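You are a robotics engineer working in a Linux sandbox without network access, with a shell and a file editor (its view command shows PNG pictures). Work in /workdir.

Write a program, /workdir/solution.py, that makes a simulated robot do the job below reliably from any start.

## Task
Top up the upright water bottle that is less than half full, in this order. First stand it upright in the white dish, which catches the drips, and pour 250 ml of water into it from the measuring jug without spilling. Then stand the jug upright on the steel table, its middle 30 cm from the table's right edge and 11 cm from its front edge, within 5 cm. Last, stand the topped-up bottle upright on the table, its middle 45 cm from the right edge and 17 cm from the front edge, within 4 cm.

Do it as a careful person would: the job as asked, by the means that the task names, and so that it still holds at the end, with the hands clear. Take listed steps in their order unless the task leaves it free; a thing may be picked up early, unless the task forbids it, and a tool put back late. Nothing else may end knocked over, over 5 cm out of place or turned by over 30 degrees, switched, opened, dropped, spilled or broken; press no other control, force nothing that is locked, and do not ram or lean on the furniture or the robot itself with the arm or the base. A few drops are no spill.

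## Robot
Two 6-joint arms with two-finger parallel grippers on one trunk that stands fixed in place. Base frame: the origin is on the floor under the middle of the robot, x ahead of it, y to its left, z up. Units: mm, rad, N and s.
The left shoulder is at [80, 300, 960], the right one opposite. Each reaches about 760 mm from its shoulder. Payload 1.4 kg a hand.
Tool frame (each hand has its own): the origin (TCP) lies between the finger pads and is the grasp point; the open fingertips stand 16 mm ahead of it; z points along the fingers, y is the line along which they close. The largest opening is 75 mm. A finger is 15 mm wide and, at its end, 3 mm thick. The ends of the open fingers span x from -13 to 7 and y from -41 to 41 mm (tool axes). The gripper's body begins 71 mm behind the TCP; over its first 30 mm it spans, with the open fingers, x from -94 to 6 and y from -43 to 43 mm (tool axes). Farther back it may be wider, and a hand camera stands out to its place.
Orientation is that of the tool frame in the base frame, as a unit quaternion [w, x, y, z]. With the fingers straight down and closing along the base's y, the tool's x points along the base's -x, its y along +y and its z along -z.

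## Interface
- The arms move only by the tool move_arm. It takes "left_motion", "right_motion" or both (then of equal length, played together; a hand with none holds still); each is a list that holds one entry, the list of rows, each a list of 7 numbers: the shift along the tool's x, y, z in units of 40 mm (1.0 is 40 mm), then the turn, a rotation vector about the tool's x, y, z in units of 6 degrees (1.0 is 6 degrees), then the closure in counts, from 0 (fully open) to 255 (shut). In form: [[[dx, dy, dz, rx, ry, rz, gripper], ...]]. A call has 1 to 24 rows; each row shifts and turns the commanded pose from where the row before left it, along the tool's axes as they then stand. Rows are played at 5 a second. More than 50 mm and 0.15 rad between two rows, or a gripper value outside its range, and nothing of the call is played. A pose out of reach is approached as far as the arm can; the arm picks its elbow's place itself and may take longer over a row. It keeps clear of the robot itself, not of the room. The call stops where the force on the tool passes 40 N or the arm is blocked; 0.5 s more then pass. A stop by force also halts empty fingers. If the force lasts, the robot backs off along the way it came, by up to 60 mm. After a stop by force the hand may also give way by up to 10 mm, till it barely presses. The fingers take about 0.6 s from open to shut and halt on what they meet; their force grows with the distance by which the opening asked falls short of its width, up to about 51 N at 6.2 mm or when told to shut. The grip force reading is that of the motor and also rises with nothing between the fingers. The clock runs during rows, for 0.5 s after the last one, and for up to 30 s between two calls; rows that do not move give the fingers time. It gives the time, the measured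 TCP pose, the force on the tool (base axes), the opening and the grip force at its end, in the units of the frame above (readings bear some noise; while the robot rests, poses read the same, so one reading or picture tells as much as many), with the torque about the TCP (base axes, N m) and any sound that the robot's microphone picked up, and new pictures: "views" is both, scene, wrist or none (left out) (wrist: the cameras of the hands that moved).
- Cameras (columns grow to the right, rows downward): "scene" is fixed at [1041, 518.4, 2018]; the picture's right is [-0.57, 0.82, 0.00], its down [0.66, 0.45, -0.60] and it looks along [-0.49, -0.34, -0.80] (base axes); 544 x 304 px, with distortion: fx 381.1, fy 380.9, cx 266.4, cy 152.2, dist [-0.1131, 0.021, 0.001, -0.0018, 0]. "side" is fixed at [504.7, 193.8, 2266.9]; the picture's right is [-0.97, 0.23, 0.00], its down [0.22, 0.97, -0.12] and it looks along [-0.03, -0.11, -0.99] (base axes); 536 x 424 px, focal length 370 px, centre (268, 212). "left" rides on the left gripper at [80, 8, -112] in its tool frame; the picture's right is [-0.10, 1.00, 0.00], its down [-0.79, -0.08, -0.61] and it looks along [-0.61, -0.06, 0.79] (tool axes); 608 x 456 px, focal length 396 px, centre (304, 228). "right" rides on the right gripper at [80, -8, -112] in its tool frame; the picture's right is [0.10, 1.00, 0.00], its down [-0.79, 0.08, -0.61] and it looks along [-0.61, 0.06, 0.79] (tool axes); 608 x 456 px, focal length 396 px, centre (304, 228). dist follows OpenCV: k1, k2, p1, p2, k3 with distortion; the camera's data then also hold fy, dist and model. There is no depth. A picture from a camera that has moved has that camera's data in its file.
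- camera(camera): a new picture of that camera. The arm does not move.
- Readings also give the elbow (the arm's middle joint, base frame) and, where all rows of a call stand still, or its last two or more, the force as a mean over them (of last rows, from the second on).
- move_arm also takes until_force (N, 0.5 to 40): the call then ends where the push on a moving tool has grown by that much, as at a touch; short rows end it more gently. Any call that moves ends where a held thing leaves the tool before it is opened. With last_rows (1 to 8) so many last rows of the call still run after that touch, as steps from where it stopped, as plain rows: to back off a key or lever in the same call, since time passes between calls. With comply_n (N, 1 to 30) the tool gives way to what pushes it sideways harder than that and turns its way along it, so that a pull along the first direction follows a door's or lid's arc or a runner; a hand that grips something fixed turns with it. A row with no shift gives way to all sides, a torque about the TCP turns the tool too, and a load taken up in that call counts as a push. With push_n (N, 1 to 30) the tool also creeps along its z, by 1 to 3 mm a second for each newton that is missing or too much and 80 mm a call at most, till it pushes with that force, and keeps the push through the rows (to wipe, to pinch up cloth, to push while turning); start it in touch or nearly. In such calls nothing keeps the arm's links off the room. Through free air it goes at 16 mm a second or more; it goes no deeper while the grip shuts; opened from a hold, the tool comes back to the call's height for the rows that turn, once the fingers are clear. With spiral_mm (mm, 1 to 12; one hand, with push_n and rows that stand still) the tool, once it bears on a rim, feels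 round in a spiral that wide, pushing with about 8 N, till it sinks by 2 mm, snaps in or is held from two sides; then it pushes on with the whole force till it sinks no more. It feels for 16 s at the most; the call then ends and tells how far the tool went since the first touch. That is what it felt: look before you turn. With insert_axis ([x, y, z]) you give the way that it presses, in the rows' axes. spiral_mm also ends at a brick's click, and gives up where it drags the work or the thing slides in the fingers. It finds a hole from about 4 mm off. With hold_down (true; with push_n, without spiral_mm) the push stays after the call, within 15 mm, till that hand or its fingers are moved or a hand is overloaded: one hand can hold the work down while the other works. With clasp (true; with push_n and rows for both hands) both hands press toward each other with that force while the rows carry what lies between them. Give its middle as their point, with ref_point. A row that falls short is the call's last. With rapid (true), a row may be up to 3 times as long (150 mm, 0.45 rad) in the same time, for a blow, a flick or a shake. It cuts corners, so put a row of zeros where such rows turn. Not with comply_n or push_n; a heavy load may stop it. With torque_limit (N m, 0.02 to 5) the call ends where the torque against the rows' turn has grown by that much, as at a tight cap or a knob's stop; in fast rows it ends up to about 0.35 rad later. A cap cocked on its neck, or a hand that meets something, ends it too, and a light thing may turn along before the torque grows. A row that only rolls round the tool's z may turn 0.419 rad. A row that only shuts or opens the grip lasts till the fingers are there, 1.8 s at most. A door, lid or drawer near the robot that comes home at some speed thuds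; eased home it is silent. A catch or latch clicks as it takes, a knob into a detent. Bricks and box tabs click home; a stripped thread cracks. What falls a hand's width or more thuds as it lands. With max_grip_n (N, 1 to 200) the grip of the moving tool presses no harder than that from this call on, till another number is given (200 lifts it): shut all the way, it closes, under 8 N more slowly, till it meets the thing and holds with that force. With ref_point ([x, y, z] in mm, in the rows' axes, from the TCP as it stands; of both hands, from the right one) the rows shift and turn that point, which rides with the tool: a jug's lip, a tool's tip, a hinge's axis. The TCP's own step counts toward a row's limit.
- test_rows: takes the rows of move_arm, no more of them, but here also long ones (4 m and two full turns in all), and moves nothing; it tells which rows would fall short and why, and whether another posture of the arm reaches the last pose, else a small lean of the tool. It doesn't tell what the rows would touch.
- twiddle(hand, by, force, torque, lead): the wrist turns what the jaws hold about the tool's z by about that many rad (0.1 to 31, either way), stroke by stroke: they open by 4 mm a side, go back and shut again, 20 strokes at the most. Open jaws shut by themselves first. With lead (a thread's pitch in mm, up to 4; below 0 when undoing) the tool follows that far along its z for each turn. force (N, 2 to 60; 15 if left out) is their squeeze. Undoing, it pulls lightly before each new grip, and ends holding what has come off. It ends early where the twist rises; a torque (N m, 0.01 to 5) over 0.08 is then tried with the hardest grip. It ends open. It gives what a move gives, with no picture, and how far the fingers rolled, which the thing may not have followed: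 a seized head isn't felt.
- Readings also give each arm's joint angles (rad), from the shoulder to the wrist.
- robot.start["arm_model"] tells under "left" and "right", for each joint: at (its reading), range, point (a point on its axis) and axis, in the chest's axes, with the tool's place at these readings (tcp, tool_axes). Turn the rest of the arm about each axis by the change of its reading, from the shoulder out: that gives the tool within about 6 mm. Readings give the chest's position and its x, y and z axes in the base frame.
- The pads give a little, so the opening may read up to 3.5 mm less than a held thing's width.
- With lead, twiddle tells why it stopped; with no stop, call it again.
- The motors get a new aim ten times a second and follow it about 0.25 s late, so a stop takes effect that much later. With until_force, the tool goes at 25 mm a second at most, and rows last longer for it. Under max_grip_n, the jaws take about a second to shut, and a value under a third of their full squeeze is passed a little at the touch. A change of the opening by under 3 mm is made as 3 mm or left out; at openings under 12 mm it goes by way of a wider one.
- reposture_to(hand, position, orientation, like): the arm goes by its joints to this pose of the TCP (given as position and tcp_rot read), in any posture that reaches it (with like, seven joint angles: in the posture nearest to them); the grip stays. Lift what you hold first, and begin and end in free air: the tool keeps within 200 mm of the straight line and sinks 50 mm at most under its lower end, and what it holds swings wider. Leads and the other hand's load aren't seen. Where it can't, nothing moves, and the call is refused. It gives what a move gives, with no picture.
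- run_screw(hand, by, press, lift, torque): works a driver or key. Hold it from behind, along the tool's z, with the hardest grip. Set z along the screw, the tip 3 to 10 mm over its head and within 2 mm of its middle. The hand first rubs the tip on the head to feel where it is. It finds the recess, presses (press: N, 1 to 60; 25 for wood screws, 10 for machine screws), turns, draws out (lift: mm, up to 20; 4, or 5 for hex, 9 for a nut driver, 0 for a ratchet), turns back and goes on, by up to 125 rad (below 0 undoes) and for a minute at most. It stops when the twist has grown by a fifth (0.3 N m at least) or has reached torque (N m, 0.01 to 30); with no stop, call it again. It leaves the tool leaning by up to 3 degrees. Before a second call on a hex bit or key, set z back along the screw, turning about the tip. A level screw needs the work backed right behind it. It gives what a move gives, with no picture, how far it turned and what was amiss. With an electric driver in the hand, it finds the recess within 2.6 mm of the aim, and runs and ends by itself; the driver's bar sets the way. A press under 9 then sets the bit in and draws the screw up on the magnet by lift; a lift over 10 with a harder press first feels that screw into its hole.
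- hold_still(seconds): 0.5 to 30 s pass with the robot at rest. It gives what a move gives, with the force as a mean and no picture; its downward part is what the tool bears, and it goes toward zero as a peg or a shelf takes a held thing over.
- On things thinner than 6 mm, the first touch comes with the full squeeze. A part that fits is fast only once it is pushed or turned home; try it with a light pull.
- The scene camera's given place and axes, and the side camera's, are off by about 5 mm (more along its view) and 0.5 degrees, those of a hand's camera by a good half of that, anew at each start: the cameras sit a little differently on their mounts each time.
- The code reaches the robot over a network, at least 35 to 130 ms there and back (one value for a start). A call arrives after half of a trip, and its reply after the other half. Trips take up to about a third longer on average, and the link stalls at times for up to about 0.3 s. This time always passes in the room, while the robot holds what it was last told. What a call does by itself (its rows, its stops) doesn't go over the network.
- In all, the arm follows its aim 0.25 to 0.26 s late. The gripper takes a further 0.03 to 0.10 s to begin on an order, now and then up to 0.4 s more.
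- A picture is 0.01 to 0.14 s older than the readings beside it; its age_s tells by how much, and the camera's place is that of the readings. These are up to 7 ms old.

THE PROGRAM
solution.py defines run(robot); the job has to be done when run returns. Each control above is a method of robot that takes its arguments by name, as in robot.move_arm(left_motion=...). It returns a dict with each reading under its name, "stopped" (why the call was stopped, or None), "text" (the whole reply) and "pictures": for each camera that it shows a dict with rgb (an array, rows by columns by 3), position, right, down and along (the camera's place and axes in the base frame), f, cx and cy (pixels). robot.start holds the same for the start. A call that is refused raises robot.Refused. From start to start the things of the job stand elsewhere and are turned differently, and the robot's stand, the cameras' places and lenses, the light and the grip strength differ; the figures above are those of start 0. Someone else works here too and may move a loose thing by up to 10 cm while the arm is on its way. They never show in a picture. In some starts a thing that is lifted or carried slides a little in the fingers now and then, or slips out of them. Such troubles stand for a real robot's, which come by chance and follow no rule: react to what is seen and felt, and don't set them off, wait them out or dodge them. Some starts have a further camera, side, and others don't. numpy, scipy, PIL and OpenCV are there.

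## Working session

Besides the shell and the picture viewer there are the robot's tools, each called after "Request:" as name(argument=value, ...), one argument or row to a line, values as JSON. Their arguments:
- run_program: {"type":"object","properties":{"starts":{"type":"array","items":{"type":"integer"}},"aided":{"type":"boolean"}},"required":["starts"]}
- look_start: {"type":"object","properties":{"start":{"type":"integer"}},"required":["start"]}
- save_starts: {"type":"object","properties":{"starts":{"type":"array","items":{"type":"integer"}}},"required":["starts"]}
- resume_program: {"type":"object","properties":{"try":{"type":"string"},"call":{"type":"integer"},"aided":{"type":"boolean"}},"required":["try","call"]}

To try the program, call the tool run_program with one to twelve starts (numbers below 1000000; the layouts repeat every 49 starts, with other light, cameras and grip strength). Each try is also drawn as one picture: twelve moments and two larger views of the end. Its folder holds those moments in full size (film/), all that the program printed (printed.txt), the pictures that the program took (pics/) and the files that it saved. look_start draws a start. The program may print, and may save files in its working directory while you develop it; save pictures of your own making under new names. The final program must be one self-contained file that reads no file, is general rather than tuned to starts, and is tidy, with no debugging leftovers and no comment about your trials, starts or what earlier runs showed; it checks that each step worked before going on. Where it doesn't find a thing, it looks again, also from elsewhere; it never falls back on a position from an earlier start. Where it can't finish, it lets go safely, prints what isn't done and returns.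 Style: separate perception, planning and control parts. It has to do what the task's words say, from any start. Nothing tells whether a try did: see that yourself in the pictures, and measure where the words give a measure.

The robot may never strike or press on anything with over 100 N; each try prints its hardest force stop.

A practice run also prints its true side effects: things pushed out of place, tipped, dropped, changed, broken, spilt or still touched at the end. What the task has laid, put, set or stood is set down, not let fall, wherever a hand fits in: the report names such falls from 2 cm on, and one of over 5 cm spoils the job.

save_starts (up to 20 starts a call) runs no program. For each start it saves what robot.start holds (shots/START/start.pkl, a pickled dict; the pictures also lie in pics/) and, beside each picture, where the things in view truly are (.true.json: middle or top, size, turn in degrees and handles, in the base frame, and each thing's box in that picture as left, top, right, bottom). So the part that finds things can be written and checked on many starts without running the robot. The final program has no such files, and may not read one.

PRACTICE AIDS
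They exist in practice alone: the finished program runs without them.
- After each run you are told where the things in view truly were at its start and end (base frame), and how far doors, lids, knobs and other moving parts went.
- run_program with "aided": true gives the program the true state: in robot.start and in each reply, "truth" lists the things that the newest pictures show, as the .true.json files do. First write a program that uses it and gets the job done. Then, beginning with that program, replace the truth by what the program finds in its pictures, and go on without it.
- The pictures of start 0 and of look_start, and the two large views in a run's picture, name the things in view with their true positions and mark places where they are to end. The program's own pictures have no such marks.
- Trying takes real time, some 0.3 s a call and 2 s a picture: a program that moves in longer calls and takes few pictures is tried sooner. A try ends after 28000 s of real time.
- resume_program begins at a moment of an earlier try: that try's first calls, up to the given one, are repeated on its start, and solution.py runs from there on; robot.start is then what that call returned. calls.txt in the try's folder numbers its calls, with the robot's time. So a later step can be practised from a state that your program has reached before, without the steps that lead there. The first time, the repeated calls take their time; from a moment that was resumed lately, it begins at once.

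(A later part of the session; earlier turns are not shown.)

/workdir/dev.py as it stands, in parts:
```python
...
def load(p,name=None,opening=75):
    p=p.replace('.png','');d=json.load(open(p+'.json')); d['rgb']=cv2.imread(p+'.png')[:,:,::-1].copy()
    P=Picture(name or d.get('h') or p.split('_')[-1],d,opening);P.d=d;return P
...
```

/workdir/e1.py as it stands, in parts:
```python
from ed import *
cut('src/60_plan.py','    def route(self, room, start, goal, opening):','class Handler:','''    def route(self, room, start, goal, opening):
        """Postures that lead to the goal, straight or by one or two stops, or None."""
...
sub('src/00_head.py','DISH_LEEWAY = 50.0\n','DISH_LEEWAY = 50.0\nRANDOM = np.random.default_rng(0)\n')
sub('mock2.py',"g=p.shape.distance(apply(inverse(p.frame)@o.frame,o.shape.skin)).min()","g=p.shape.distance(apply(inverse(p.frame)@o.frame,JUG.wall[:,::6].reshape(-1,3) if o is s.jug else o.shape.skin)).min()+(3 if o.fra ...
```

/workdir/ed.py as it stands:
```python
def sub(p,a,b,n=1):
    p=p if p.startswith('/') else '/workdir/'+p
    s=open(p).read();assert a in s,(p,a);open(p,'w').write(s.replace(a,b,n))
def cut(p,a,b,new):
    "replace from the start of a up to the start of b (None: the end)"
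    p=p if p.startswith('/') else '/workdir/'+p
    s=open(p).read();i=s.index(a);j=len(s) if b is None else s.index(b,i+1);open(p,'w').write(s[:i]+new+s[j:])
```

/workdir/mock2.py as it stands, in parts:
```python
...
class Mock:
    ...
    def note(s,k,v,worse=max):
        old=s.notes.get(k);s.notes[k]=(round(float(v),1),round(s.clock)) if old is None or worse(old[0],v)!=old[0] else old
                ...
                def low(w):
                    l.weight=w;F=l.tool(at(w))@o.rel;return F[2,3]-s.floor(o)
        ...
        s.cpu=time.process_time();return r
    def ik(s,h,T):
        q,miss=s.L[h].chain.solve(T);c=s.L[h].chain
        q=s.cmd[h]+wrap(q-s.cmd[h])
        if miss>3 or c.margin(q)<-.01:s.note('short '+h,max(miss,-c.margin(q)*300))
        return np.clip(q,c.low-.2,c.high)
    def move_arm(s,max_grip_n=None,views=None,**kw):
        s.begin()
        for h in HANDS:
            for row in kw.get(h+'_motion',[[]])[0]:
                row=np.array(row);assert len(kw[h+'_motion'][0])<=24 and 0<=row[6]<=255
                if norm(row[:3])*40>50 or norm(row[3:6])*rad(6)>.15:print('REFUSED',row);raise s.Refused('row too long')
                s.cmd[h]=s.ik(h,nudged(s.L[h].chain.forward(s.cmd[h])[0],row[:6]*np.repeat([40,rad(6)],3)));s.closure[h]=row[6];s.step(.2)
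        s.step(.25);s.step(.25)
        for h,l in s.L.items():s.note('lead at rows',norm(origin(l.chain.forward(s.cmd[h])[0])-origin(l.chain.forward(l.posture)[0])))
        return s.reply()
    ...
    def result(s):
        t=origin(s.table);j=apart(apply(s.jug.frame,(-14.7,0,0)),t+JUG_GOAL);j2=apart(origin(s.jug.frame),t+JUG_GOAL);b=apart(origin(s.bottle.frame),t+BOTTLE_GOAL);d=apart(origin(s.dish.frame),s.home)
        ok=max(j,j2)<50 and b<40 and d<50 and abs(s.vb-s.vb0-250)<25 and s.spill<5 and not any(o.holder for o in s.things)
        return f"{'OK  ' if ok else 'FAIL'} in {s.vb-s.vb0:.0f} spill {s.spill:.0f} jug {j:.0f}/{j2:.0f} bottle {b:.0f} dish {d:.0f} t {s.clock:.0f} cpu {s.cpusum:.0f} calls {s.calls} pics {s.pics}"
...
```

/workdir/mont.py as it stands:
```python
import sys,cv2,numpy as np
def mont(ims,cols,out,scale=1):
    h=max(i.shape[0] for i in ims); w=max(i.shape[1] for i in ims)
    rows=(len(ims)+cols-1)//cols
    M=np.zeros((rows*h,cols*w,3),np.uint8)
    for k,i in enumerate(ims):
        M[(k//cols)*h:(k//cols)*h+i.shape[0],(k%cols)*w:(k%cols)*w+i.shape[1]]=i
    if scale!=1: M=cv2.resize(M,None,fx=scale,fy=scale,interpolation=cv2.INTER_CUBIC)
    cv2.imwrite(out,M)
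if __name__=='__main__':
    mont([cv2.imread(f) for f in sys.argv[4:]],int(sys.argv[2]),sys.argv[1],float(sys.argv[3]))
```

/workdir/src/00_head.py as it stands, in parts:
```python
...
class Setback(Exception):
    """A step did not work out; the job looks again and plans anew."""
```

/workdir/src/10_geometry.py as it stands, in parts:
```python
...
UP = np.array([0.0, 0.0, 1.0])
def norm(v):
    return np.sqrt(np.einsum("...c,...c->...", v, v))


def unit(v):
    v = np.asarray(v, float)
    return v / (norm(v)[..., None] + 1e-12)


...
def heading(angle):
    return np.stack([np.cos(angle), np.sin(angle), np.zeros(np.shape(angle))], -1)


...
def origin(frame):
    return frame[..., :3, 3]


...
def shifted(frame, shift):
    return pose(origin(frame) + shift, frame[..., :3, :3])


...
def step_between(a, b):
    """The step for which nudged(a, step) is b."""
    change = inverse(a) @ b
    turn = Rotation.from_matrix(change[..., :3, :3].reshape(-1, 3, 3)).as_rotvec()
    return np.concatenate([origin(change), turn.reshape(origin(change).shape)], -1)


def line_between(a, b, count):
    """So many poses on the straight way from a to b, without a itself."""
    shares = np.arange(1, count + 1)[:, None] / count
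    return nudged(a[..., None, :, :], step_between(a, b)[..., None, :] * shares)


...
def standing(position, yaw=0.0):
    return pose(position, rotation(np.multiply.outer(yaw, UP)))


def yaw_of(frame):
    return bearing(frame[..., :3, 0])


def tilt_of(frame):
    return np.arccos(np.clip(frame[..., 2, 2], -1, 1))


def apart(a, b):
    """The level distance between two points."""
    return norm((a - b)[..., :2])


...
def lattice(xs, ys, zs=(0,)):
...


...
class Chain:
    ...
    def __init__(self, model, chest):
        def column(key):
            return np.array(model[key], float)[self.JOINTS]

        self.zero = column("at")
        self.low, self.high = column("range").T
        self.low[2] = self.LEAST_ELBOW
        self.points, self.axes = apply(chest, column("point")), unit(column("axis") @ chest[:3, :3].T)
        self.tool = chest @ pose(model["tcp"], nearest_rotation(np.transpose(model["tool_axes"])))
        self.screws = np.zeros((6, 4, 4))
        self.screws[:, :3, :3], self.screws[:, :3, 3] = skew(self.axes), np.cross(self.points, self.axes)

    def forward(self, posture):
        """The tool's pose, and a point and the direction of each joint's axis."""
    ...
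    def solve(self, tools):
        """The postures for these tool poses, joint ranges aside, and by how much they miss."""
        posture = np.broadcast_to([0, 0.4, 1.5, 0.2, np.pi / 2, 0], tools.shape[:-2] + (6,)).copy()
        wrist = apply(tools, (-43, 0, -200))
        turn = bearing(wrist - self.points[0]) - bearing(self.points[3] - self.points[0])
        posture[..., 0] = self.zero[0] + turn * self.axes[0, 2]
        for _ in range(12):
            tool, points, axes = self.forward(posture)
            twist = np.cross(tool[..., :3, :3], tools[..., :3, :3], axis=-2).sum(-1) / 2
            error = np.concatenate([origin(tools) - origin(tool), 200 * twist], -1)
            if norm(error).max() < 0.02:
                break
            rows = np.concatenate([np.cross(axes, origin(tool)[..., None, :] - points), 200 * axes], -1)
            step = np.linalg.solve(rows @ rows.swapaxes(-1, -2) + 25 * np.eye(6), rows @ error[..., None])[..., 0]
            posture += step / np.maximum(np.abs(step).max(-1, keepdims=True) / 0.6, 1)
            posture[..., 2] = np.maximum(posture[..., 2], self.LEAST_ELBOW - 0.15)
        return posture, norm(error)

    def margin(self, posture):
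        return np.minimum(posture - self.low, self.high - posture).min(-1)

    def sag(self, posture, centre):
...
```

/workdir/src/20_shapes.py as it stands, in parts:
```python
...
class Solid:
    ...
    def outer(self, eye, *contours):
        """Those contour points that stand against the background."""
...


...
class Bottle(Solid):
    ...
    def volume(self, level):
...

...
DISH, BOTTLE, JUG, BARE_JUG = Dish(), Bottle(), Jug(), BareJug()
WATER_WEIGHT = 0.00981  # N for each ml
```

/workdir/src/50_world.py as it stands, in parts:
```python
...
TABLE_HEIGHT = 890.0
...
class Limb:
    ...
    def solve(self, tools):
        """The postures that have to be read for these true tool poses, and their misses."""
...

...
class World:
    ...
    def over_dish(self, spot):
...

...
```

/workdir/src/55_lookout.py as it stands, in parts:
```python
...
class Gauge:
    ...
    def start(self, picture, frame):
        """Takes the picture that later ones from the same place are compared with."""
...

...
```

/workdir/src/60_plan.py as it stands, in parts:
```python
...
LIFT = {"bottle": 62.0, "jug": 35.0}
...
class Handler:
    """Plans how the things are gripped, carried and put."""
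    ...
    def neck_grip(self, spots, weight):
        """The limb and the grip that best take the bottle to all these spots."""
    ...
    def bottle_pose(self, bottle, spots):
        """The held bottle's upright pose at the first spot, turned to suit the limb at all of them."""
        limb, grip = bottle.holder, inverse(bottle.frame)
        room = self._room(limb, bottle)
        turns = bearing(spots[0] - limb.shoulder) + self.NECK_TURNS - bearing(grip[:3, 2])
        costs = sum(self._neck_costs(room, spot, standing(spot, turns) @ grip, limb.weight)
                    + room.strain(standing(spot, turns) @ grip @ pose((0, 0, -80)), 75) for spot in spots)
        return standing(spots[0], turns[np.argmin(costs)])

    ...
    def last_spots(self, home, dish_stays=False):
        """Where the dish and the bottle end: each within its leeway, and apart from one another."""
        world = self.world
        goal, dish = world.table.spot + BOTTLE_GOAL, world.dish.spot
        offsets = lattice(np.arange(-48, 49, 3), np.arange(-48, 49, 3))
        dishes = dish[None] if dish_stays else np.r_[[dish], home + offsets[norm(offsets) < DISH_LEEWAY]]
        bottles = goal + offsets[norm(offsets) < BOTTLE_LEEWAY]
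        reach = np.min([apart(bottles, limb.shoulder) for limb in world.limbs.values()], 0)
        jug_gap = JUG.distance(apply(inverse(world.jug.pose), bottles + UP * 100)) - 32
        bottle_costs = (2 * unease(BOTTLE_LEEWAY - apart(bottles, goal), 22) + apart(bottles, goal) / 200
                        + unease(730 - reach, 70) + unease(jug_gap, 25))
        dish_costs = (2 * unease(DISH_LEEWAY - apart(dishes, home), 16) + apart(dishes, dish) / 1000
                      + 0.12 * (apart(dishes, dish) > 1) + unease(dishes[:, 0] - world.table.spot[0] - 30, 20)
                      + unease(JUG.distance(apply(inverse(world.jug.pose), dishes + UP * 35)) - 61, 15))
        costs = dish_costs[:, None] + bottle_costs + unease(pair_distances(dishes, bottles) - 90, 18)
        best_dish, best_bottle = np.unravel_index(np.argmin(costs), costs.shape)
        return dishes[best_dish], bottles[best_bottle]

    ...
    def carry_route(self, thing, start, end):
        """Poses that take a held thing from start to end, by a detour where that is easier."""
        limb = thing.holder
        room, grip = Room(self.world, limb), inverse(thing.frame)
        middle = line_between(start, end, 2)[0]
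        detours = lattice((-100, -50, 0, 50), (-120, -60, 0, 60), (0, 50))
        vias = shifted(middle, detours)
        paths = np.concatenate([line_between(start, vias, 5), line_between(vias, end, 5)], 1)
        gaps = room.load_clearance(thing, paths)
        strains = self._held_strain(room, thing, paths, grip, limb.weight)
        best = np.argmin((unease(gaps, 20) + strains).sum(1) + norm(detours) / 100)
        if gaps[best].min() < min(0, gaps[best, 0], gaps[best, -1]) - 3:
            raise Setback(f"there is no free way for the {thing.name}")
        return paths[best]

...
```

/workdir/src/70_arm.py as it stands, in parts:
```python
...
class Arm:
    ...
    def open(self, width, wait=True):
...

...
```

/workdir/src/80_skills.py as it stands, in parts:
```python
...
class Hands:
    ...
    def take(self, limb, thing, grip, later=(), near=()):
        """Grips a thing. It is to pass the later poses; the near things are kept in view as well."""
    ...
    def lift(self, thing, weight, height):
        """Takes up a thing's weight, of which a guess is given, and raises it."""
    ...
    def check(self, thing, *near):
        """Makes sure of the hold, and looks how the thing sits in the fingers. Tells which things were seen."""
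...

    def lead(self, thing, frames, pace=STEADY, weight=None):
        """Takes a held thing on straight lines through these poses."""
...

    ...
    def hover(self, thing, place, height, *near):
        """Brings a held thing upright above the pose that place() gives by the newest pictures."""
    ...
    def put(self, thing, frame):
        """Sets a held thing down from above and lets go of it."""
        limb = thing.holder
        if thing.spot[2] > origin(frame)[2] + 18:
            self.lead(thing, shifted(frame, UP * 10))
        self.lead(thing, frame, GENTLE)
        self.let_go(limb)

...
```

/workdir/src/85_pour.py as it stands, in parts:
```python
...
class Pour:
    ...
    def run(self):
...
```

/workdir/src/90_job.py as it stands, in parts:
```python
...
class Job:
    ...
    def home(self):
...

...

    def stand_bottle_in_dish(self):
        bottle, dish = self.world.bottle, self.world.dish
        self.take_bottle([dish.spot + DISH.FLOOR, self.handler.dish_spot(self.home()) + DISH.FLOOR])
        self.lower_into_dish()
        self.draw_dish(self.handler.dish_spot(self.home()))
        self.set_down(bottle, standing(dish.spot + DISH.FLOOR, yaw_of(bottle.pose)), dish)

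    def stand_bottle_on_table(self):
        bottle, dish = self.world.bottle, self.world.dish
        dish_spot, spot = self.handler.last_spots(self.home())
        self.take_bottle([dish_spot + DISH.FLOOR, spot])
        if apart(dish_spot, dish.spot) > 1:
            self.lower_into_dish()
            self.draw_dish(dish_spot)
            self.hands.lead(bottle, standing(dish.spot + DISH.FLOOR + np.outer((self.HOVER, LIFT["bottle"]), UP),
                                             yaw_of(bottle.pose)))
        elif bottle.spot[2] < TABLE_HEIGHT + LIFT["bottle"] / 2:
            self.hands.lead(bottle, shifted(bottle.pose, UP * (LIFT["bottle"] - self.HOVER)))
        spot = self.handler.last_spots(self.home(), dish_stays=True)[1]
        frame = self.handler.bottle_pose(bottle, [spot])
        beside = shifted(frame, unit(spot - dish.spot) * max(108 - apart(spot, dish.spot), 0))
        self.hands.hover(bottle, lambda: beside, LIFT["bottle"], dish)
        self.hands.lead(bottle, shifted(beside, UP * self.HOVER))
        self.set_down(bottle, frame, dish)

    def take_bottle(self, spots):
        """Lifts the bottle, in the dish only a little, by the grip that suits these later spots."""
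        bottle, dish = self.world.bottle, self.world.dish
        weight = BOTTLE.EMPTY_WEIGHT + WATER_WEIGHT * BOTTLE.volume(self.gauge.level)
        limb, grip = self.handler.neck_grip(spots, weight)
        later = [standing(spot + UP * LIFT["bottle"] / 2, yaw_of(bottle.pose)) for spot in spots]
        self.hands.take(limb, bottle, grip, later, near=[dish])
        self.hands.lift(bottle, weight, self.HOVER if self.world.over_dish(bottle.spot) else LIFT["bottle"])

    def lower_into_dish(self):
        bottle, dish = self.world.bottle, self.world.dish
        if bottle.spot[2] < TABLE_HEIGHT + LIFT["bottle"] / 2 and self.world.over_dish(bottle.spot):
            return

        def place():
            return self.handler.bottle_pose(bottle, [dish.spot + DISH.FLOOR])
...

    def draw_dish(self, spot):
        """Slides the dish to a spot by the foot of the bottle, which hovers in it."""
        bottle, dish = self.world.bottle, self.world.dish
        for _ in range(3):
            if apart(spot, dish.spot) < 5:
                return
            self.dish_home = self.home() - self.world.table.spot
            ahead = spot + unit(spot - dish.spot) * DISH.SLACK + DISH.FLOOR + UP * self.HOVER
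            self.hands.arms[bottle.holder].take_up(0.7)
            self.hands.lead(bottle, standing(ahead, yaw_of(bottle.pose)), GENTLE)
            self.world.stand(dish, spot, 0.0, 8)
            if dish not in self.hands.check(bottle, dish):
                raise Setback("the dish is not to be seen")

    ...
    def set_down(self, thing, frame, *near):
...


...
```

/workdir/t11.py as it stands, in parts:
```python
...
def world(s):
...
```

```bash
cd /workdir && cat > e2.py <<'E'
from ed import *
cut('mock2.py','    def ik(s,h,T):','    def move_arm','''    def ik(s,h,T):
        c=s.L[h].chain;q=s.cmd[h].copy()
        for _ in range(12):
            tool,points,axes=c.forward(q);st=step_between(tool,T);e=np.r_[tool[:3,:3]@st[:3],200*tool[:3,:3]@st[3:]]
            if norm(e)<.01:break
            J=np.concatenate([np.cross(axes,origin(tool)-points),200*axes],-1);q=q+np.linalg.solve(J@J.T+4*np.eye(6),J@e)
        if norm(e)>3 or c.margin(q)<-.01:s.note('short '+h,max(norm(e),-c.margin(q)*300))
        s.note('sing '+h,abs(np.sin(q[4])),min);s.note('wristrad '+h,apart(points[3],points[0]),min)
        return np.clip(q,c.low-.2,c.high)
''')
E
python3 e2.py; export OMP_NUM_THREADS=1 OPENBLAS_NUM_THREADS=1; pkill -f mock2.py; (timeout 300 python3 mock2.py 5 1 -v >/tmp/m1.txt &) ; timeout 300 python3 mock2.py 6 7 -v; sleep 5; cat /tmp/m1.txt; python3 -c "
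from dev import *
S=pickle.load(open('shots/0/start.pkl','rb'));print(S['arm_model']['right']);print(S.keys())"
```

```text
     3.6 find_table
     8.7 find_things
    25.1 stand_bottle_in_dish
    46.2 draw_dish
    59.4 turn_jug
    85.9 take_jug
   101.7 pour
   132.1 _stream
   160.5 _pause
   166.2 stand_jug
   180.4 stand_bottle_on_table
   196.9 draw_dish
Setback: the bottle can't be brought over its place
   279.9 find_things
   281.6 stand_bottle_on_table
Done: poured 247 ml.
6 OK   in 245 spill 0 jug 5/10 bottle 17 dish 33 t 309 cpu 32 calls 299 pics 81 (39s)
     sing left=0.6@286 wristrad left=214.1@21 lead at rows=73.8@304 sing right=0.3@101 wristrad right=43.1@6 grasp off neck=1.7@296 press bottle=0.0@297 dish pulled=9.2@49 fall bottle=0.1@57 tilt at release=1.4@57 grasp off rim=0.3@74 rim z err=14.7@84 fall jug=0.1@178 grasp off bar=2.0@98 press jug=-0.1@99 stream off=3.2@141 flow=26.5@143 lip low=7.5@159 lip high=10.4@143
     3.6 find_table
     8.7 find_things
    25.7 stand_bottle_in_dish
    51.7 draw_dish
    60.2 take_jug
    83.3 pour
   112.0 _stream
   141.8 _pause
   147.5 stand_jug
   162.2 stand_bottle_on_table
   179.8 draw_dish
Done: poured 247 ml.
7 OK   in 249 spill 0 jug 6/9 bottle 1 dish 33 t 198 cpu 26 calls 192 pics 65 (30s)
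     sing left=0.9@24 wristrad left=193.6@25 lead at rows=71.5@192 sing right=0.6@71 wristrad right=25.5@6 grasp off neck=1.9@42 press bottle=0.0@177 dish pulled=8.4@53 fall bottle=0.0@58 tilt at release=0.6@58 grasp off bar=3.0@75 press jug=0.7@75 stream off=2.8@142 flow=24.9@135 lip low=7.9@142 lip high=13.1@122 HIT jug-bottle=1.5@143 fall jug=0.1@160
     3.6 find_table
     8.5 find_things
    23.8 stand_bottle_in_dish
    46.0 draw_dish
    51.3 turn_jug
    75.7 take_jug
    90.9 pour
   111.1 _stream
   140.4 _pause
   146.1 stand_jug
   159.2 stand_bottle_on_table
   175.0 draw_dish
Done: poured 242 ml.
5 OK   in 243 spill 0 jug 5/9 bottle 32 dish 39 t 191 cpu 24 calls 186 pics 70 (29s)
     sing left=0.7@92 wristrad left=126.0@1 lead at rows=69.9@112 sing right=0.5@58 wristrad right=93.9@11 grasp off neck=1.3@36 press bottle=0.2@48 fall bottle=0.0@189 tilt at release=0.4@49 grasp off rim=1.5@63 rim z err=9.4@69 fall jug=0.0@73 grasp off bar=0.3@87 press jug=-0.8@156 stream off=3.0@123 flow=26.8@124 lip low=7.5@141 lip high=10.4@125 dish pulled=7.9@177
     3.6 find_table
     8.3 find_things
    23.4 stand_bottle_in_dish
    43.3 draw_dish
    55.8 turn_jug
    79.6 take_jug
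    97.7 pour
   115.6 _stream
   145.8 _pause
   153.4 stand_jug
   175.4 stand_bottle_on_table
   193.3 draw_dish
Done: poured 245 ml.
1 OK   in 244 spill 0 jug 4/11 bottle 22 dish 31 t 218 cpu 28 calls 221 pics 72 (33s)
     sing left=0.9@81 wristrad left=217.4@1 lead at rows=67.4@149 sing right=0.7@180 wristrad right=58.8@5 grasp off neck=1.6@34 press bottle=0.0@191 dish pulled=9.6@45 fall bottle=0.1@215 tilt at release=1.1@53 grasp off rim=0.1@71 rim z err=38.1@76 HIT right-jug=7.9@77 fall jug=0.0@173 grasp off bar=0.1@89 press jug=-0.5@90 stream off=3.2@126 flow=23.3@130 lip low=8.4@146 lip high=12.2@129 HIT jug-bottle=1.1@147
{'at': [-0.00489, 0.13893, 0.0, 2.06455, 0.93183, 1.57743, -0.00559], 'range': [[-2.58309, 3.01942], [-1.53589, 2.05949], [0.0, 0.0], [0.03491, 3.05433], [-1.53589, 1.53589], [0.03491, 3.10669], [-2.05949, 2.05949]], 'point': [[60.0, -300.0, -40.9], [80.0, -300.1, 0.0], [80.0, -300.1, 0.0], [116.6, -300.3, 261.5], [349.6, -301.4, 165.0], [389.6, -301.6, 91.2], [350.3, -301.7, 55.7]], 'axis': [[0.0, 0.0, 1.0], [0.0049, 1.0, 0.0], [0.0, 0.0, 0.0], [0.0049, 1.0, 0.0], [0.0049, 1.0, 0.0], [-1.0, 0.0049, -0.0063], [0.0062, -0.0067, -1.0]], 'slides': [False, False, False, False, False, False, False], 'tcp': [307.1, -302.6, -75.6], 'tool_axes': [[-1.0, -0.0007, -0.0062], [-0.0006, 1.0, -0.0067], [0.0062, -0.0067, -1.0]]}
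dict_keys(['stopped', 'text', 'clock', 'left_position', 'left_tcp_rot', 'left_force', 'left_ft_torque', 'left_gripper_width', 'left_finger_force', 'left_joint angles', 'left_elbow', 'right_position', 'right_tcp_rot', 'right_force', 'right_ft_torque', 'right_gripper_width', 'right_finger_force', 'right_joint angles', 'right_elbow', 'chest position', 'chest axes', 'pictures', 'arm_model'])
```

```bash
cd /workdir && cat > t27.py <<'E'
from mock2 import *
M=Mock(int(sys.argv[1]))
f=Handler.carry_route
def g(self,thing,start,end):
    r=f(self,thing,start,end)
    print(f'{M.clock:.0f}',thing.name,origin(start),origin(r[4]),origin(end),np.degrees([tilt_of(start),yaw_of(start),yaw_of(end)]),'now',thing.spot,'w',thing.holder.weight,thing.holder.hand,thing.holder.posture,self.world.dish.spot)
    return r
Handler.carry_route=g
run(M);print(M.result())
E
export OMP_NUM_THREADS=1 OPENBLAS_NUM_THREADS=1; timeout 200 python3 t27.py 6
```

```text
41 bottle [706.35 167.1  948.  ] [697.54 102.66 952.02] [688.74  38.22 956.04] [  0.94   0.22 -10.66] now [708.   166.21 943.45] w 2.2744054338763764 left [ 0.23  0.57  1.11 -0.29  1.57  0.05] [688.74  38.22 890.04]
106 jug [ 610.59 -227.19  920.91] [ 615.44 -213.14  988.76] [ 620.3  -199.09 1056.6 ] [  1.24  31.55 105.81] now [ 618.06 -224.61  926.47] w 6.7 right [0.35 0.43 1.54 0.44 2.8  0.95] [575.17 -25.54 889.99]
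171 jug [ 624.95 -215.83 1090.79] [ 632.24 -192.61 1007.89] [ 639.52 -169.39  924.99] [ 47.32 105.83 101.92] now [ 620.96 -215.33 1086.08] w 4.245466551771607 right [ 0.25  0.35  1.11  0.23  1.69 -0.76] [575.44 -25.74 889.99]
208 bottle [669.62  64.76 955.89] [629.44  11.48 953.94] [689.25 -41.81 951.99] [ 0.04 -9.05 -4.87] now [667.82  65.37 952.93] w 4.700840495869878 left [ 0.31  0.53  1.13 -0.28  1.27  0.1 ] [669.8   64.71 890.03]
218 bottle [687.73 -41.96 951.84] [638.49  18.12 951.91] [689.25 -41.81 951.99] [ 0.15 -4.89 -4.87] now [667.69 -32.03 893.06] w 4.700840495869878 left [0.52 0.95 0.54 0.02 1.58 0.07] [669.78  64.39 890.02]
234 bottle [689.99 -41.78 953.16] [639.62  18.2  952.57] [689.25 -41.81 951.99] [ 0.23 -4.87 -4.87] now [669.87 -31.07 888.91] w 4.700840495869878 left [0.52 0.96 0.53 0.02 1.58 0.06] [669.72  64.21 890.02]
251 bottle [689.78 -42.04 953.64] [639.51  18.08 952.81] [689.25 -41.81 951.99] [ 0.2  -4.87 -4.87] now [669.28 -30.56 888.87] w 4.700840495869878 left [0.52 0.96 0.52 0.03 1.58 0.06] [669.68  64.12 890.02]
Setback: the bottle can't be brought over its place
267 bottle [688.95 -42.17 952.46] [628.65  10.91 952.23] [668.34 -56.01 952.  ] [ 0.19 -4.88 -6.5 ] now [668.34 -31.01 889.16] w 4.700840495869878 left [0.53 0.96 0.52 0.04 1.58 0.06] [669.66  64.04 890.03]
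305 bottle [663.66 -61.08 944.86] [676.5  -51.68 948.42] [689.34 -42.27 951.98] [ 1.53 -6.14 -5.53] now [664.63 -60.25 936.93] w 4.700840495869878 right [ 0.45  0.58  1.15 -0.29  1.78 -0.01] [669.74  63.93 890.04]
Done: poured 250 ml.
OK   in 249 spill 0 jug 5/10 bottle 19 dish 33 t 315 cpu 35 calls 304 pics 82
```

```bash
cd /workdir && grep -h "joint angles" -r runs/01[0-5]*/calls.txt 2>/dev/null | head -2; ls runs/015_start14 runs/016_start0; head -c 1500 runs/015_start14/calls.txt; grep -il refus runs/01*/printed.txt; grep -ih -B1 refus runs/01*/printed.txt | head -20
```

```text
runs/015_start14:
calls.txt
film
film.png
log.json
pics
printed.txt
solution.py

runs/016_start0:
a.pkl
b.pkl
c.pkl
calls.txt
d.pkl
e.pkl
f.pkl
film
film.png
pics
printed.txt
solution.py
w10left.pkl
w10right.pkl
w25left.pkl
w25right.pkl
w42left.pkl
w42right.pkl
1 1.9 s move_arm
2 3.9 s move_arm
3 5.7 s move_arm
4 7.1 s move_arm
5 8.1 s move_arm
6 12.0 s move_arm
7 13.9 s move_arm
8 16.1 s move_arm
9 17.8 s move_arm
10 19.3 s move_arm
11 21.1 s move_arm
12 22.6 s move_arm
13 25.4 s move_arm
14 27.7 s move_arm
15 28.9 s move_arm
16 30.3 s move_arm
17 31.3 s move_arm
18 33.1 s move_arm
19 34.8 s move_arm
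20 35.9 s move_arm
21 36.9 s move_arm
22 39.3 s move_arm
23 42.4 s move_arm
24 43.4 s move_arm
25 44.4 s move_arm
26 44.5 s camera
27 49.0 s move_arm
28 49.9 s reposture_to
29 50.7 s reposture_to
30 51.5 s reposture_to
31 52.3 s reposture_to
32 53.1 s reposture_to
33 54.0 s reposture_to
34 54.8 s reposture_to
35 55.6 s reposture_to
36 55.7 s camera
37 56.5 s reposture_to
38 57.4 s reposture_to
39 57.5 s camera
40 58.3 s reposture_to
41 59.1 s reposture_to
42 59.2 s camera
43 60.0 s reposture_to
44 60.9 s reposture_to
45 61.0 s camera
46 61.8 s reposture_to
47 62.7 s reposture_to
48 62.8 s camera
49 63.6 s reposture_to
50 64.4 s reposture_to
51 64.5 s camera
52 65.4 s reposture_to
53 66.2 s reposture_to
54 66.3 s camera
55 67.2 s reposture_to
56 68.0 s reposture_to
57 68.1 s camera
58 68.9 s reposture_to
59 69.8 s reposture_to
60 69.8 s camera
61 70.7 s reposture_to
62 71.5 s reposture_to
63 71.6 s camera
64 72.5 s reposture_to
65 73.3 s reposture_to
66 73.4 s camera
67 74.3 s reposture_to
runs/013_start14/printed.txt
Refused: it found no way there; nothing moved
```

```bash
cd /workdir && tail -30 runs/013_start14/printed.txt; python3 - <<'E'
import json,glob
for f in sorted(glob.glob('/workdir/runs/01[0-5]*/log.json')):
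    L=json.load(open(f));print(f,len(L),list(L[0].keys()) if isinstance(L[0],dict) else L[0])
E
cat ex8.py | head -60
```

```text
-40 | -25 | 15 | False | 85 0.272 [   2  -64  -42 -157    5   22] | ... | 81 0.275 [   0  -59  -30 -178    5   22] | 81 0.273 [  -2  -59  -32 -174    5   22] | 81 0.273 [   0  -59  -28 -176    5   22]
STOPPED stopped in row 1 (right hand): the arm was blocked; the commanded pose is now the measured one
60 | 0 | 9 | True | 78 0.227 [   0  -41  -41 -149  -21   34] | ... | 97 0.263 [   0  -59  -53 -158   -9   35] | 97 0.260 [   0  -62  -51 -155   -9   33] | 99 0.269 [   0  -65  -43 -167   -9   33]
  rep 109 0.280 [  -2  -82  -47 -158  -20   40]
  rep 109 0.287 [  -2  -71  -48 -174   -9   33]
STOPPED stopped in row 1 (right hand): the arm was blocked; the commanded pose is now the measured one
0 | -15 | 1 | True | 97 0.287 [   1  -71  -40 -171    0   25] | ... | 97 0.287 [   1  -71  -40 -171    0   25]
  rep 97 0.279 [  -1  -64  -56 -154   -5   26]
  rep 103 0.299 [   1  -69  -47 -182   -2    1]
Traceback (most recent call last):
  File "solution.py", line 160, in run
    C=sh(C0,[x,0,0]);C[:3,:3]=Rz(rad(yaw))@C[:3,:3];home(C);q=R.k.ik(C,R.q)[0];out=[gap(C)]
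                                                    ~~~~^^^
  File "solution.py", line 157, in home
    r=robot.reposture_to(hand='right',position=C[:3,3].tolist(),orientation=np.roll(Rot.from_matrix(C[:3,:3]).as_quat(),1).tolist());R.take(r);R.cmd=C.copy()
Refused: it found no way there; nothing moved
/workdir/runs/010_start14/log.json 16 ['h', 'qc', 'q', 'qg', 'T', 'F', 'M', 'W', 'clock', 'truth', 'w']
/workdir/runs/011_start14/log.json 1 ['h', 'qc', 'q', 'qg', 'T', 'F', 'M', 'W', 'clock', 'truth', 'w']
/workdir/runs/012_start14/log.json 1 ['h', 'qc', 'q', 'qg', 'T', 'F', 'M', 'W', 'clock', 'truth', 'w']
/workdir/runs/013_start14/log.json 1 ['h', 'qc', 'q', 'qg', 'T', 'F', 'M', 'W', 'clock', 'truth', 'w']
/workdir/runs/014_start14/log.json 11 ['h', 'qc', 'q', 'qg', 'T', 'F', 'M', 'W', 'clock', 'truth', 'w']
/workdir/runs/015_start14/log.json 29 ['h', 'qc', 'q', 'qg', 'T', 'F', 'M', 'W', 'clock', 'truth', 'w']
def run(robot):
    import json,time,pickle
    world=World(robot.start);H=Hands(robot,world);L,R=world.limbs['left'],world.limbs['right']
    H.rise();n=0
    def shot(limb,tag):
        d=robot.camera(camera=limb.hand)['pictures'][limb.hand]
        pickle.dump(dict(d=d,hand=limb.hand,q={h:l.posture for h,l in world.limbs.items()},w=limb.opening),open(f'{tag}.pkl','wb'))
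        print(tag,origin(limb.camera()).round(),limb.posture.round(2),np.degrees(limb.posture-H.arms[limb].goal).round(1))
    def view(limb,pts,tag,liking=None):
        t=time.time();q=H.scout.view(Room(world,limb,wary=True),[pts],liking);t=time.time()-t
        H.go(limb,q,wary=True);shot(limb,tag)
    view(R,lattice((410,480,550,620,700),(-610,-560,-500,-440),(890,)),'a')
    view(R,lattice((450,560,670,780),(-400,-250,-100),(890,1030)),'b')
    view(L,lattice((450,550,650,750),(-110,50,210),(890,1050)),'c')
    view(R,lattice((410,480,550,620),(-610,-560,-500,-440),(890,)),'d',lambda e:np.abs(e[:,0]-520)/100+np.abs(e[:,1]+380)/200)
    view(R,lattice((450,560,670,780),(-150,0,150),(890,1030)),'e')
    view(L,lattice((450,550,650,750),(-350,-200,-50),(890,1030)),'f')
    if robot.start['left_position'][0]<330:
      for w in (42,25,10):
        for limb in (L,R): H.arms[limb].open(w);shot(limb,f'w{w}{limb.hand}')
```

```bash
cd /workdir && cat > e3.py <<'E'
from ed import *
sub('src/10_geometry.py','''        for _ in range(12):
            tool, points, axes = self.forward(posture)''','''        for count in range(12):
            tool, points, axes = self.forward(posture)''')
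sub('src/10_geometry.py','''            step = np.linalg.solve(rows @''','''            rows[..., 2, :] *= (posture[..., 2:3] > self.LEAST_ELBOW) | (count < 8)
            step = np.linalg.solve(rows @''')
sub('src/10_geometry.py','self.LEAST_ELBOW - 0.15)','self.LEAST_ELBOW)')
sub('src/10_geometry.py','self.low[2] = self.LEAST_ELBOW','self.low[2] = self.LEAST_ELBOW - 0.06')
sub('src/10_geometry.py','''        return np.minimum(posture - self.low, self.high - posture).min(-1)
''','''        """How far a posture is from the joints' limits, and from having the wrist over the shoulder."""
        links = np.diff(self.points[:4], axis=0) @ (np.exp(-1j * self.zero[0]), 1j * 0, 1j)
        bends = np.cumsum((posture - self.zero)[..., :3] * (0, 1, 1), -1)
        reach = (links * np.exp(-1j * bends)).real.sum(-1)
        return np.minimum(np.minimum(posture - self.low, self.high - posture).min(-1), (reach - 60) / 400)
''')
sub('src/10_geometry.py',"@ (np.exp(-1j * self.zero[0]), 1j * 0, 1j)","@ (heading(self.zero[0]) + 1j * UP)")
sub('src/60_plan.py','''        middle = line_between(start, end, 2)[0]
        detours = lattice((-100, -50, 0, 50), (-120, -60, 0, 60), (0, 50))
''','''        if apart(origin(start), origin(end)) < 40:
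            return end[None]
        middle = line_between(start, end, 2)[0]
        detours = lattice((-100, -50, 0, 50), (-120, -60, 0, 60), (0, 50))
''')
sub('src/60_plan.py','''        """The held bottle's upright pose at the first spot, turned to suit the limb at all of them."""''','''        """The held bottle's upright pose at the first spot, turned to suit the limb at all of them,
        and the strain of that."""''')
sub('src/60_plan.py','''        return standing(spots[0], turns[np.argmin(costs)])''','''        return standing(spots[0], turns[np.argmin(costs)]), costs.min()''')
sub('src/60_plan.py','''for limb in world.limbs.values()], 0)''','''for limb in world.limbs.values()
                        if world.bottle.holder in (None, limb)], 0)''')
cut('src/90_job.py','    def stand_bottle_in_dish(self):','    def draw_dish','''    def stand_bottle_in_dish(self):
        spot = self.handler.dish_spot(self.home())
        self.take_bottle([self.world.dish.spot + DISH.FLOOR, spot + DISH.FLOOR])
        self.lower_into_dish(spot)
        self.draw_dish(self.handler.dish_spot(self.home()))
        self.leave_in_dish()

    def stand_bottle_on_table(self):
        bottle, dish = self.world.bottle, self.world.dish
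        dish_spot, spot = self.handler.last_spots(self.home())
        drawing = apart(dish_spot, dish.spot) > 1
        self.take_bottle([dish_spot + DISH.FLOOR, spot] if drawing else [spot])
        if drawing:
            self.lower_into_dish(dish_spot)
            self.draw_dish(dish_spot)
        spot = self.handler.last_spots(self.home(), dish_stays=True)[1]
        frame, strain = self.handler.bottle_pose(bottle, [spot])
        if drawing and strain > 1.2:
            self.leave_in_dish()
            return
        if self.is_low_in_dish():
            self.hands.lead(bottle, standing(dish.spot + DISH.FLOOR + np.outer((self.HOVER, LIFT["bottle"]), UP),
                                             yaw_of(bottle.pose)))
        beside = shifted(frame, unit(spot - dish.spot) * max(108 - apart(spot, dish.spot), 0))
        self.hands.hover(bottle, lambda: beside, LIFT["bottle"], dish)
        self.hands.lead(bottle, shifted(beside, UP * self.HOVER))
        self.set_down(bottle, frame, dish)

    def take_bottle(self, spots):
        """Lifts the bottle, in the dish only a little, by the grip that suits these later spots."""
        bottle, dish = self.world.bottle, self.world.dish
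        weight = BOTTLE.EMPTY_WEIGHT + WATER_WEIGHT * BOTTLE.volume(self.gauge.level)
        limb, grip = self.handler.neck_grip(spots, weight)
        later = [standing(spot + UP * LIFT["bottle"] / 2, yaw_of(bottle.pose)) for spot in spots]
        self.hands.take(limb, bottle, grip, later, near=[dish])
        self.hands.lift(bottle, weight, self.HOVER if self.is_low_in_dish() else LIFT["bottle"])

    def is_low_in_dish(self):
        spot = self.world.bottle.spot
        return self.world.over_dish(spot) and spot[2] < TABLE_HEIGHT + 40

    def lower_into_dish(self, later):
        """Brings the bottle's foot into the dish, which is then to be drawn to the later spot."""
        bottle, dish = self.world.bottle, self.world.dish

        def place():
            return self.handler.bottle_pose(bottle, [dish.spot + DISH.FLOOR, later + DISH.FLOOR])[0]

        if not self.is_low_in_dish():
            self.hands.hover(bottle, place, LIFT["bottle"], dish)
            if not dish.sure and dish not in self.hands.check(bottle, dish):
                raise Setback("the dish is not to be seen")
            self.hands.lead(bottle, standing(dish.spot + DISH.FLOOR + UP * self.HOVER, yaw_of(bottle.pose)))

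    def leave_in_dish(self):
        bottle, dish = self.world.bottle, self.world.dish
        self.set_down(bottle, standing(dish.spot + DISH.FLOOR, yaw_of(bottle.pose)), dish)

''')
sub('src/80_skills.py','''        if thing.spot[2] > origin(frame)[2] + 18:
            self.lead(thing, shifted(frame, UP * 10))''','''        if norm(thing.spot - origin(frame)) > 18:
            self.lead(thing, shifted(frame, UP * 10))''')
E
python3 e3.py; export OMP_NUM_THREADS=1 OPENBLAS_NUM_THREADS=1; (timeout 570 python3 mock2.py 0 2 4 6 8 10 12 20 22 24 26 28 30 >/tmp/m1.txt 2>&1 &) ; timeout 570 python3 mock2.py 1 3 5 9 11 13 19 21 23 25 27 29 35 2>&1 | uniq -c; sleep 5; uniq -c /tmp/m1.txt
```

```text
      1 Done: poured 250 ml.
      1 1 OK   in 248 spill 0 jug 4/11 bottle 17 dish 34 t 218 cpu 28 calls 221 pics 72 (33s)
      1      HIT right-jug=11.0@75 stream off=3.8@124 HIT jug-bottle=1.9@146
      1 Done: poured 247 ml.
      1 3 OK   in 247 spill 0 jug 4/11 bottle 5 dish 34 t 202 cpu 28 calls 192 pics 69 (33s)
      1      stream off=2.5@131 HIT jug-bottle=1.4@152
      1 Done: poured 242 ml.
      1 5 OK   in 242 spill 0 jug 6/9 bottle 32 dish 39 t 197 cpu 26 calls 187 pics 70 (30s)
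      1      stream off=3.3@129
      1 Done: poured 250 ml.
      1 9 OK   in 246 spill 0 jug 6/8 bottle 3 dish 0 t 198 cpu 24 calls 194 pics 68 (28s)
      1      stream off=3.0@130
      1 Done: poured 250 ml.
      1 11 OK   in 248 spill 0 jug 5/9 bottle 3 dish 0 t 204 cpu 23 calls 208 pics 77 (28s)
      1      stream off=2.7@124
      1 Done: poured 242 ml.
      1 13 OK   in 241 spill 0 jug 7/8 bottle 3 dish 27 t 213 cpu 26 calls 201 pics 72 (31s)
      1      stream off=2.9@146
      1 Done: poured 250 ml.
      1 19 OK   in 250 spill 0 jug 5/10 bottle 3 dish 34 t 219 cpu 27 calls 204 pics 75 (31s)
      1      stream off=2.6@149
      1 Done: poured 247 ml.
      1 21 OK   in 243 spill 0 jug 6/8 bottle 7 dish 0 t 166 cpu 21 calls 169 pics 64 (25s)
      1      stream off=3.5@99
      1 Done: poured 242 ml.
      1 23 OK   in 242 spill 0 jug 5/10 bottle 3 dish 36 t 187 cpu 21 calls 193 pics 64 (25s)
      1      HIT bottle-jug=3.0@92 stream off=3.7@104 HIT jug-bottle=2.4@124
      1 Done: poured 245 ml.
      1 25 OK   in 243 spill 0 jug 8/7 bottle 2 dish 30 t 201 cpu 24 calls 189 pics 70 (28s)
      1      stream off=2.6@127
      1 Done: poured 253 ml.
      1 27 OK   in 250 spill 0 jug 5/9 bottle 3 dish 33 t 174 cpu 22 calls 177 pics 66 (26s)
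      1      stream off=3.3@104 HIT jug-bottle=0.2@125
      1 Done: poured 245 ml.
      1 29 OK   in 245 spill 0 jug 5/10 bottle 2 dish 16 t 190 cpu 23 calls 192 pics 63 (27s)
      1      stream off=2.5@135
      1 Done: poured 247 ml.
      1 35 OK   in 245 spill 0 jug 6/11 bottle 3 dish 0 t 178 cpu 20 calls 185 pics 62 (25s)
      1      stream off=2.8@112
      1 Done: poured 242 ml.
      1 0 OK   in 241 spill 0 jug 4/11 bottle 7 dish 0 t 216 cpu 27 calls 195 pics 66 (32s)
      1      HIT right-jug=0.9@81 stream off=2.6@164
      1 Done: poured 247 ml.
      1 2 OK   in 245 spill 0 jug 4/11 bottle 6 dish 29 t 247 cpu 33 calls 242 pics 89 (39s)
      1      HIT right-jug=8.5@99 stream off=2.7@171
      1 Done: poured 245 ml.
      1 4 OK   in 244 spill 0 jug 8/7 bottle 2 dish 0 t 201 cpu 26 calls 196 pics 68 (30s)
      1      HIT right-jug=2.2@74 stream off=2.8@133
      1 Done: poured 250 ml.
      1 6 OK   in 251 spill 0 jug 5/10 bottle 23 dish 37 t 233 cpu 27 calls 224 pics 73 (32s)
      1      stream off=3.2@150
      1 Done: poured 242 ml.
      1 8 OK   in 241 spill 0 jug 6/9 bottle 4 dish 0 t 209 cpu 25 calls 199 pics 69 (30s)
      1      stream off=3.1@144
      1 Done: poured 247 ml.
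      1 10 OK   in 246 spill 0 jug 6/9 bottle 3 dish 0 t 175 cpu 21 calls 169 pics 65 (25s)
      1      stream off=3.7@104
      1 Done: poured 242 ml.
      1 12 OK   in 241 spill 0 jug 8/7 bottle 6 dish 30 t 181 cpu 22 calls 173 pics 64 (26s)
      1      stream off=2.8@109 HIT jug-bottle=0.1@129
      1 Done: poured 245 ml.
      1 20 OK   in 243 spill 0 jug 7/8 bottle 4 dish 0 t 191 cpu 23 calls 176 pics 62 (27s)
      1      stream off=3.3@145 HIT jug-bottle=1.7@145
      1 Done: poured 250 ml.
      1 22 OK   in 252 spill 0 jug 6/8 bottle 3 dish 0 t 200 cpu 23 calls 215 pics 79 (28s)
      1      stream off=3.2@119
      1 Done: poured 247 ml.
      1 24 OK   in 245 spill 0 jug 7/9 bottle 1 dish 0 t 197 cpu 23 calls 195 pics 68 (27s)
      1      stream off=3.1@145
      1 Done: poured 247 ml.
      1 26 OK   in 250 spill 0 jug 6/9 bottle 4 dish 0 t 230 cpu 26 calls 223 pics 72 (31s)
      1      HIT right-jug=4.4@95 stream off=3.6@158
      1 Done: poured 253 ml.
      1 28 OK   in 252 spill 0 jug 5/10 bottle 1 dish 36 t 199 cpu 26 calls 193 pics 71 (30s)
      1      stream off=3.3@128
```

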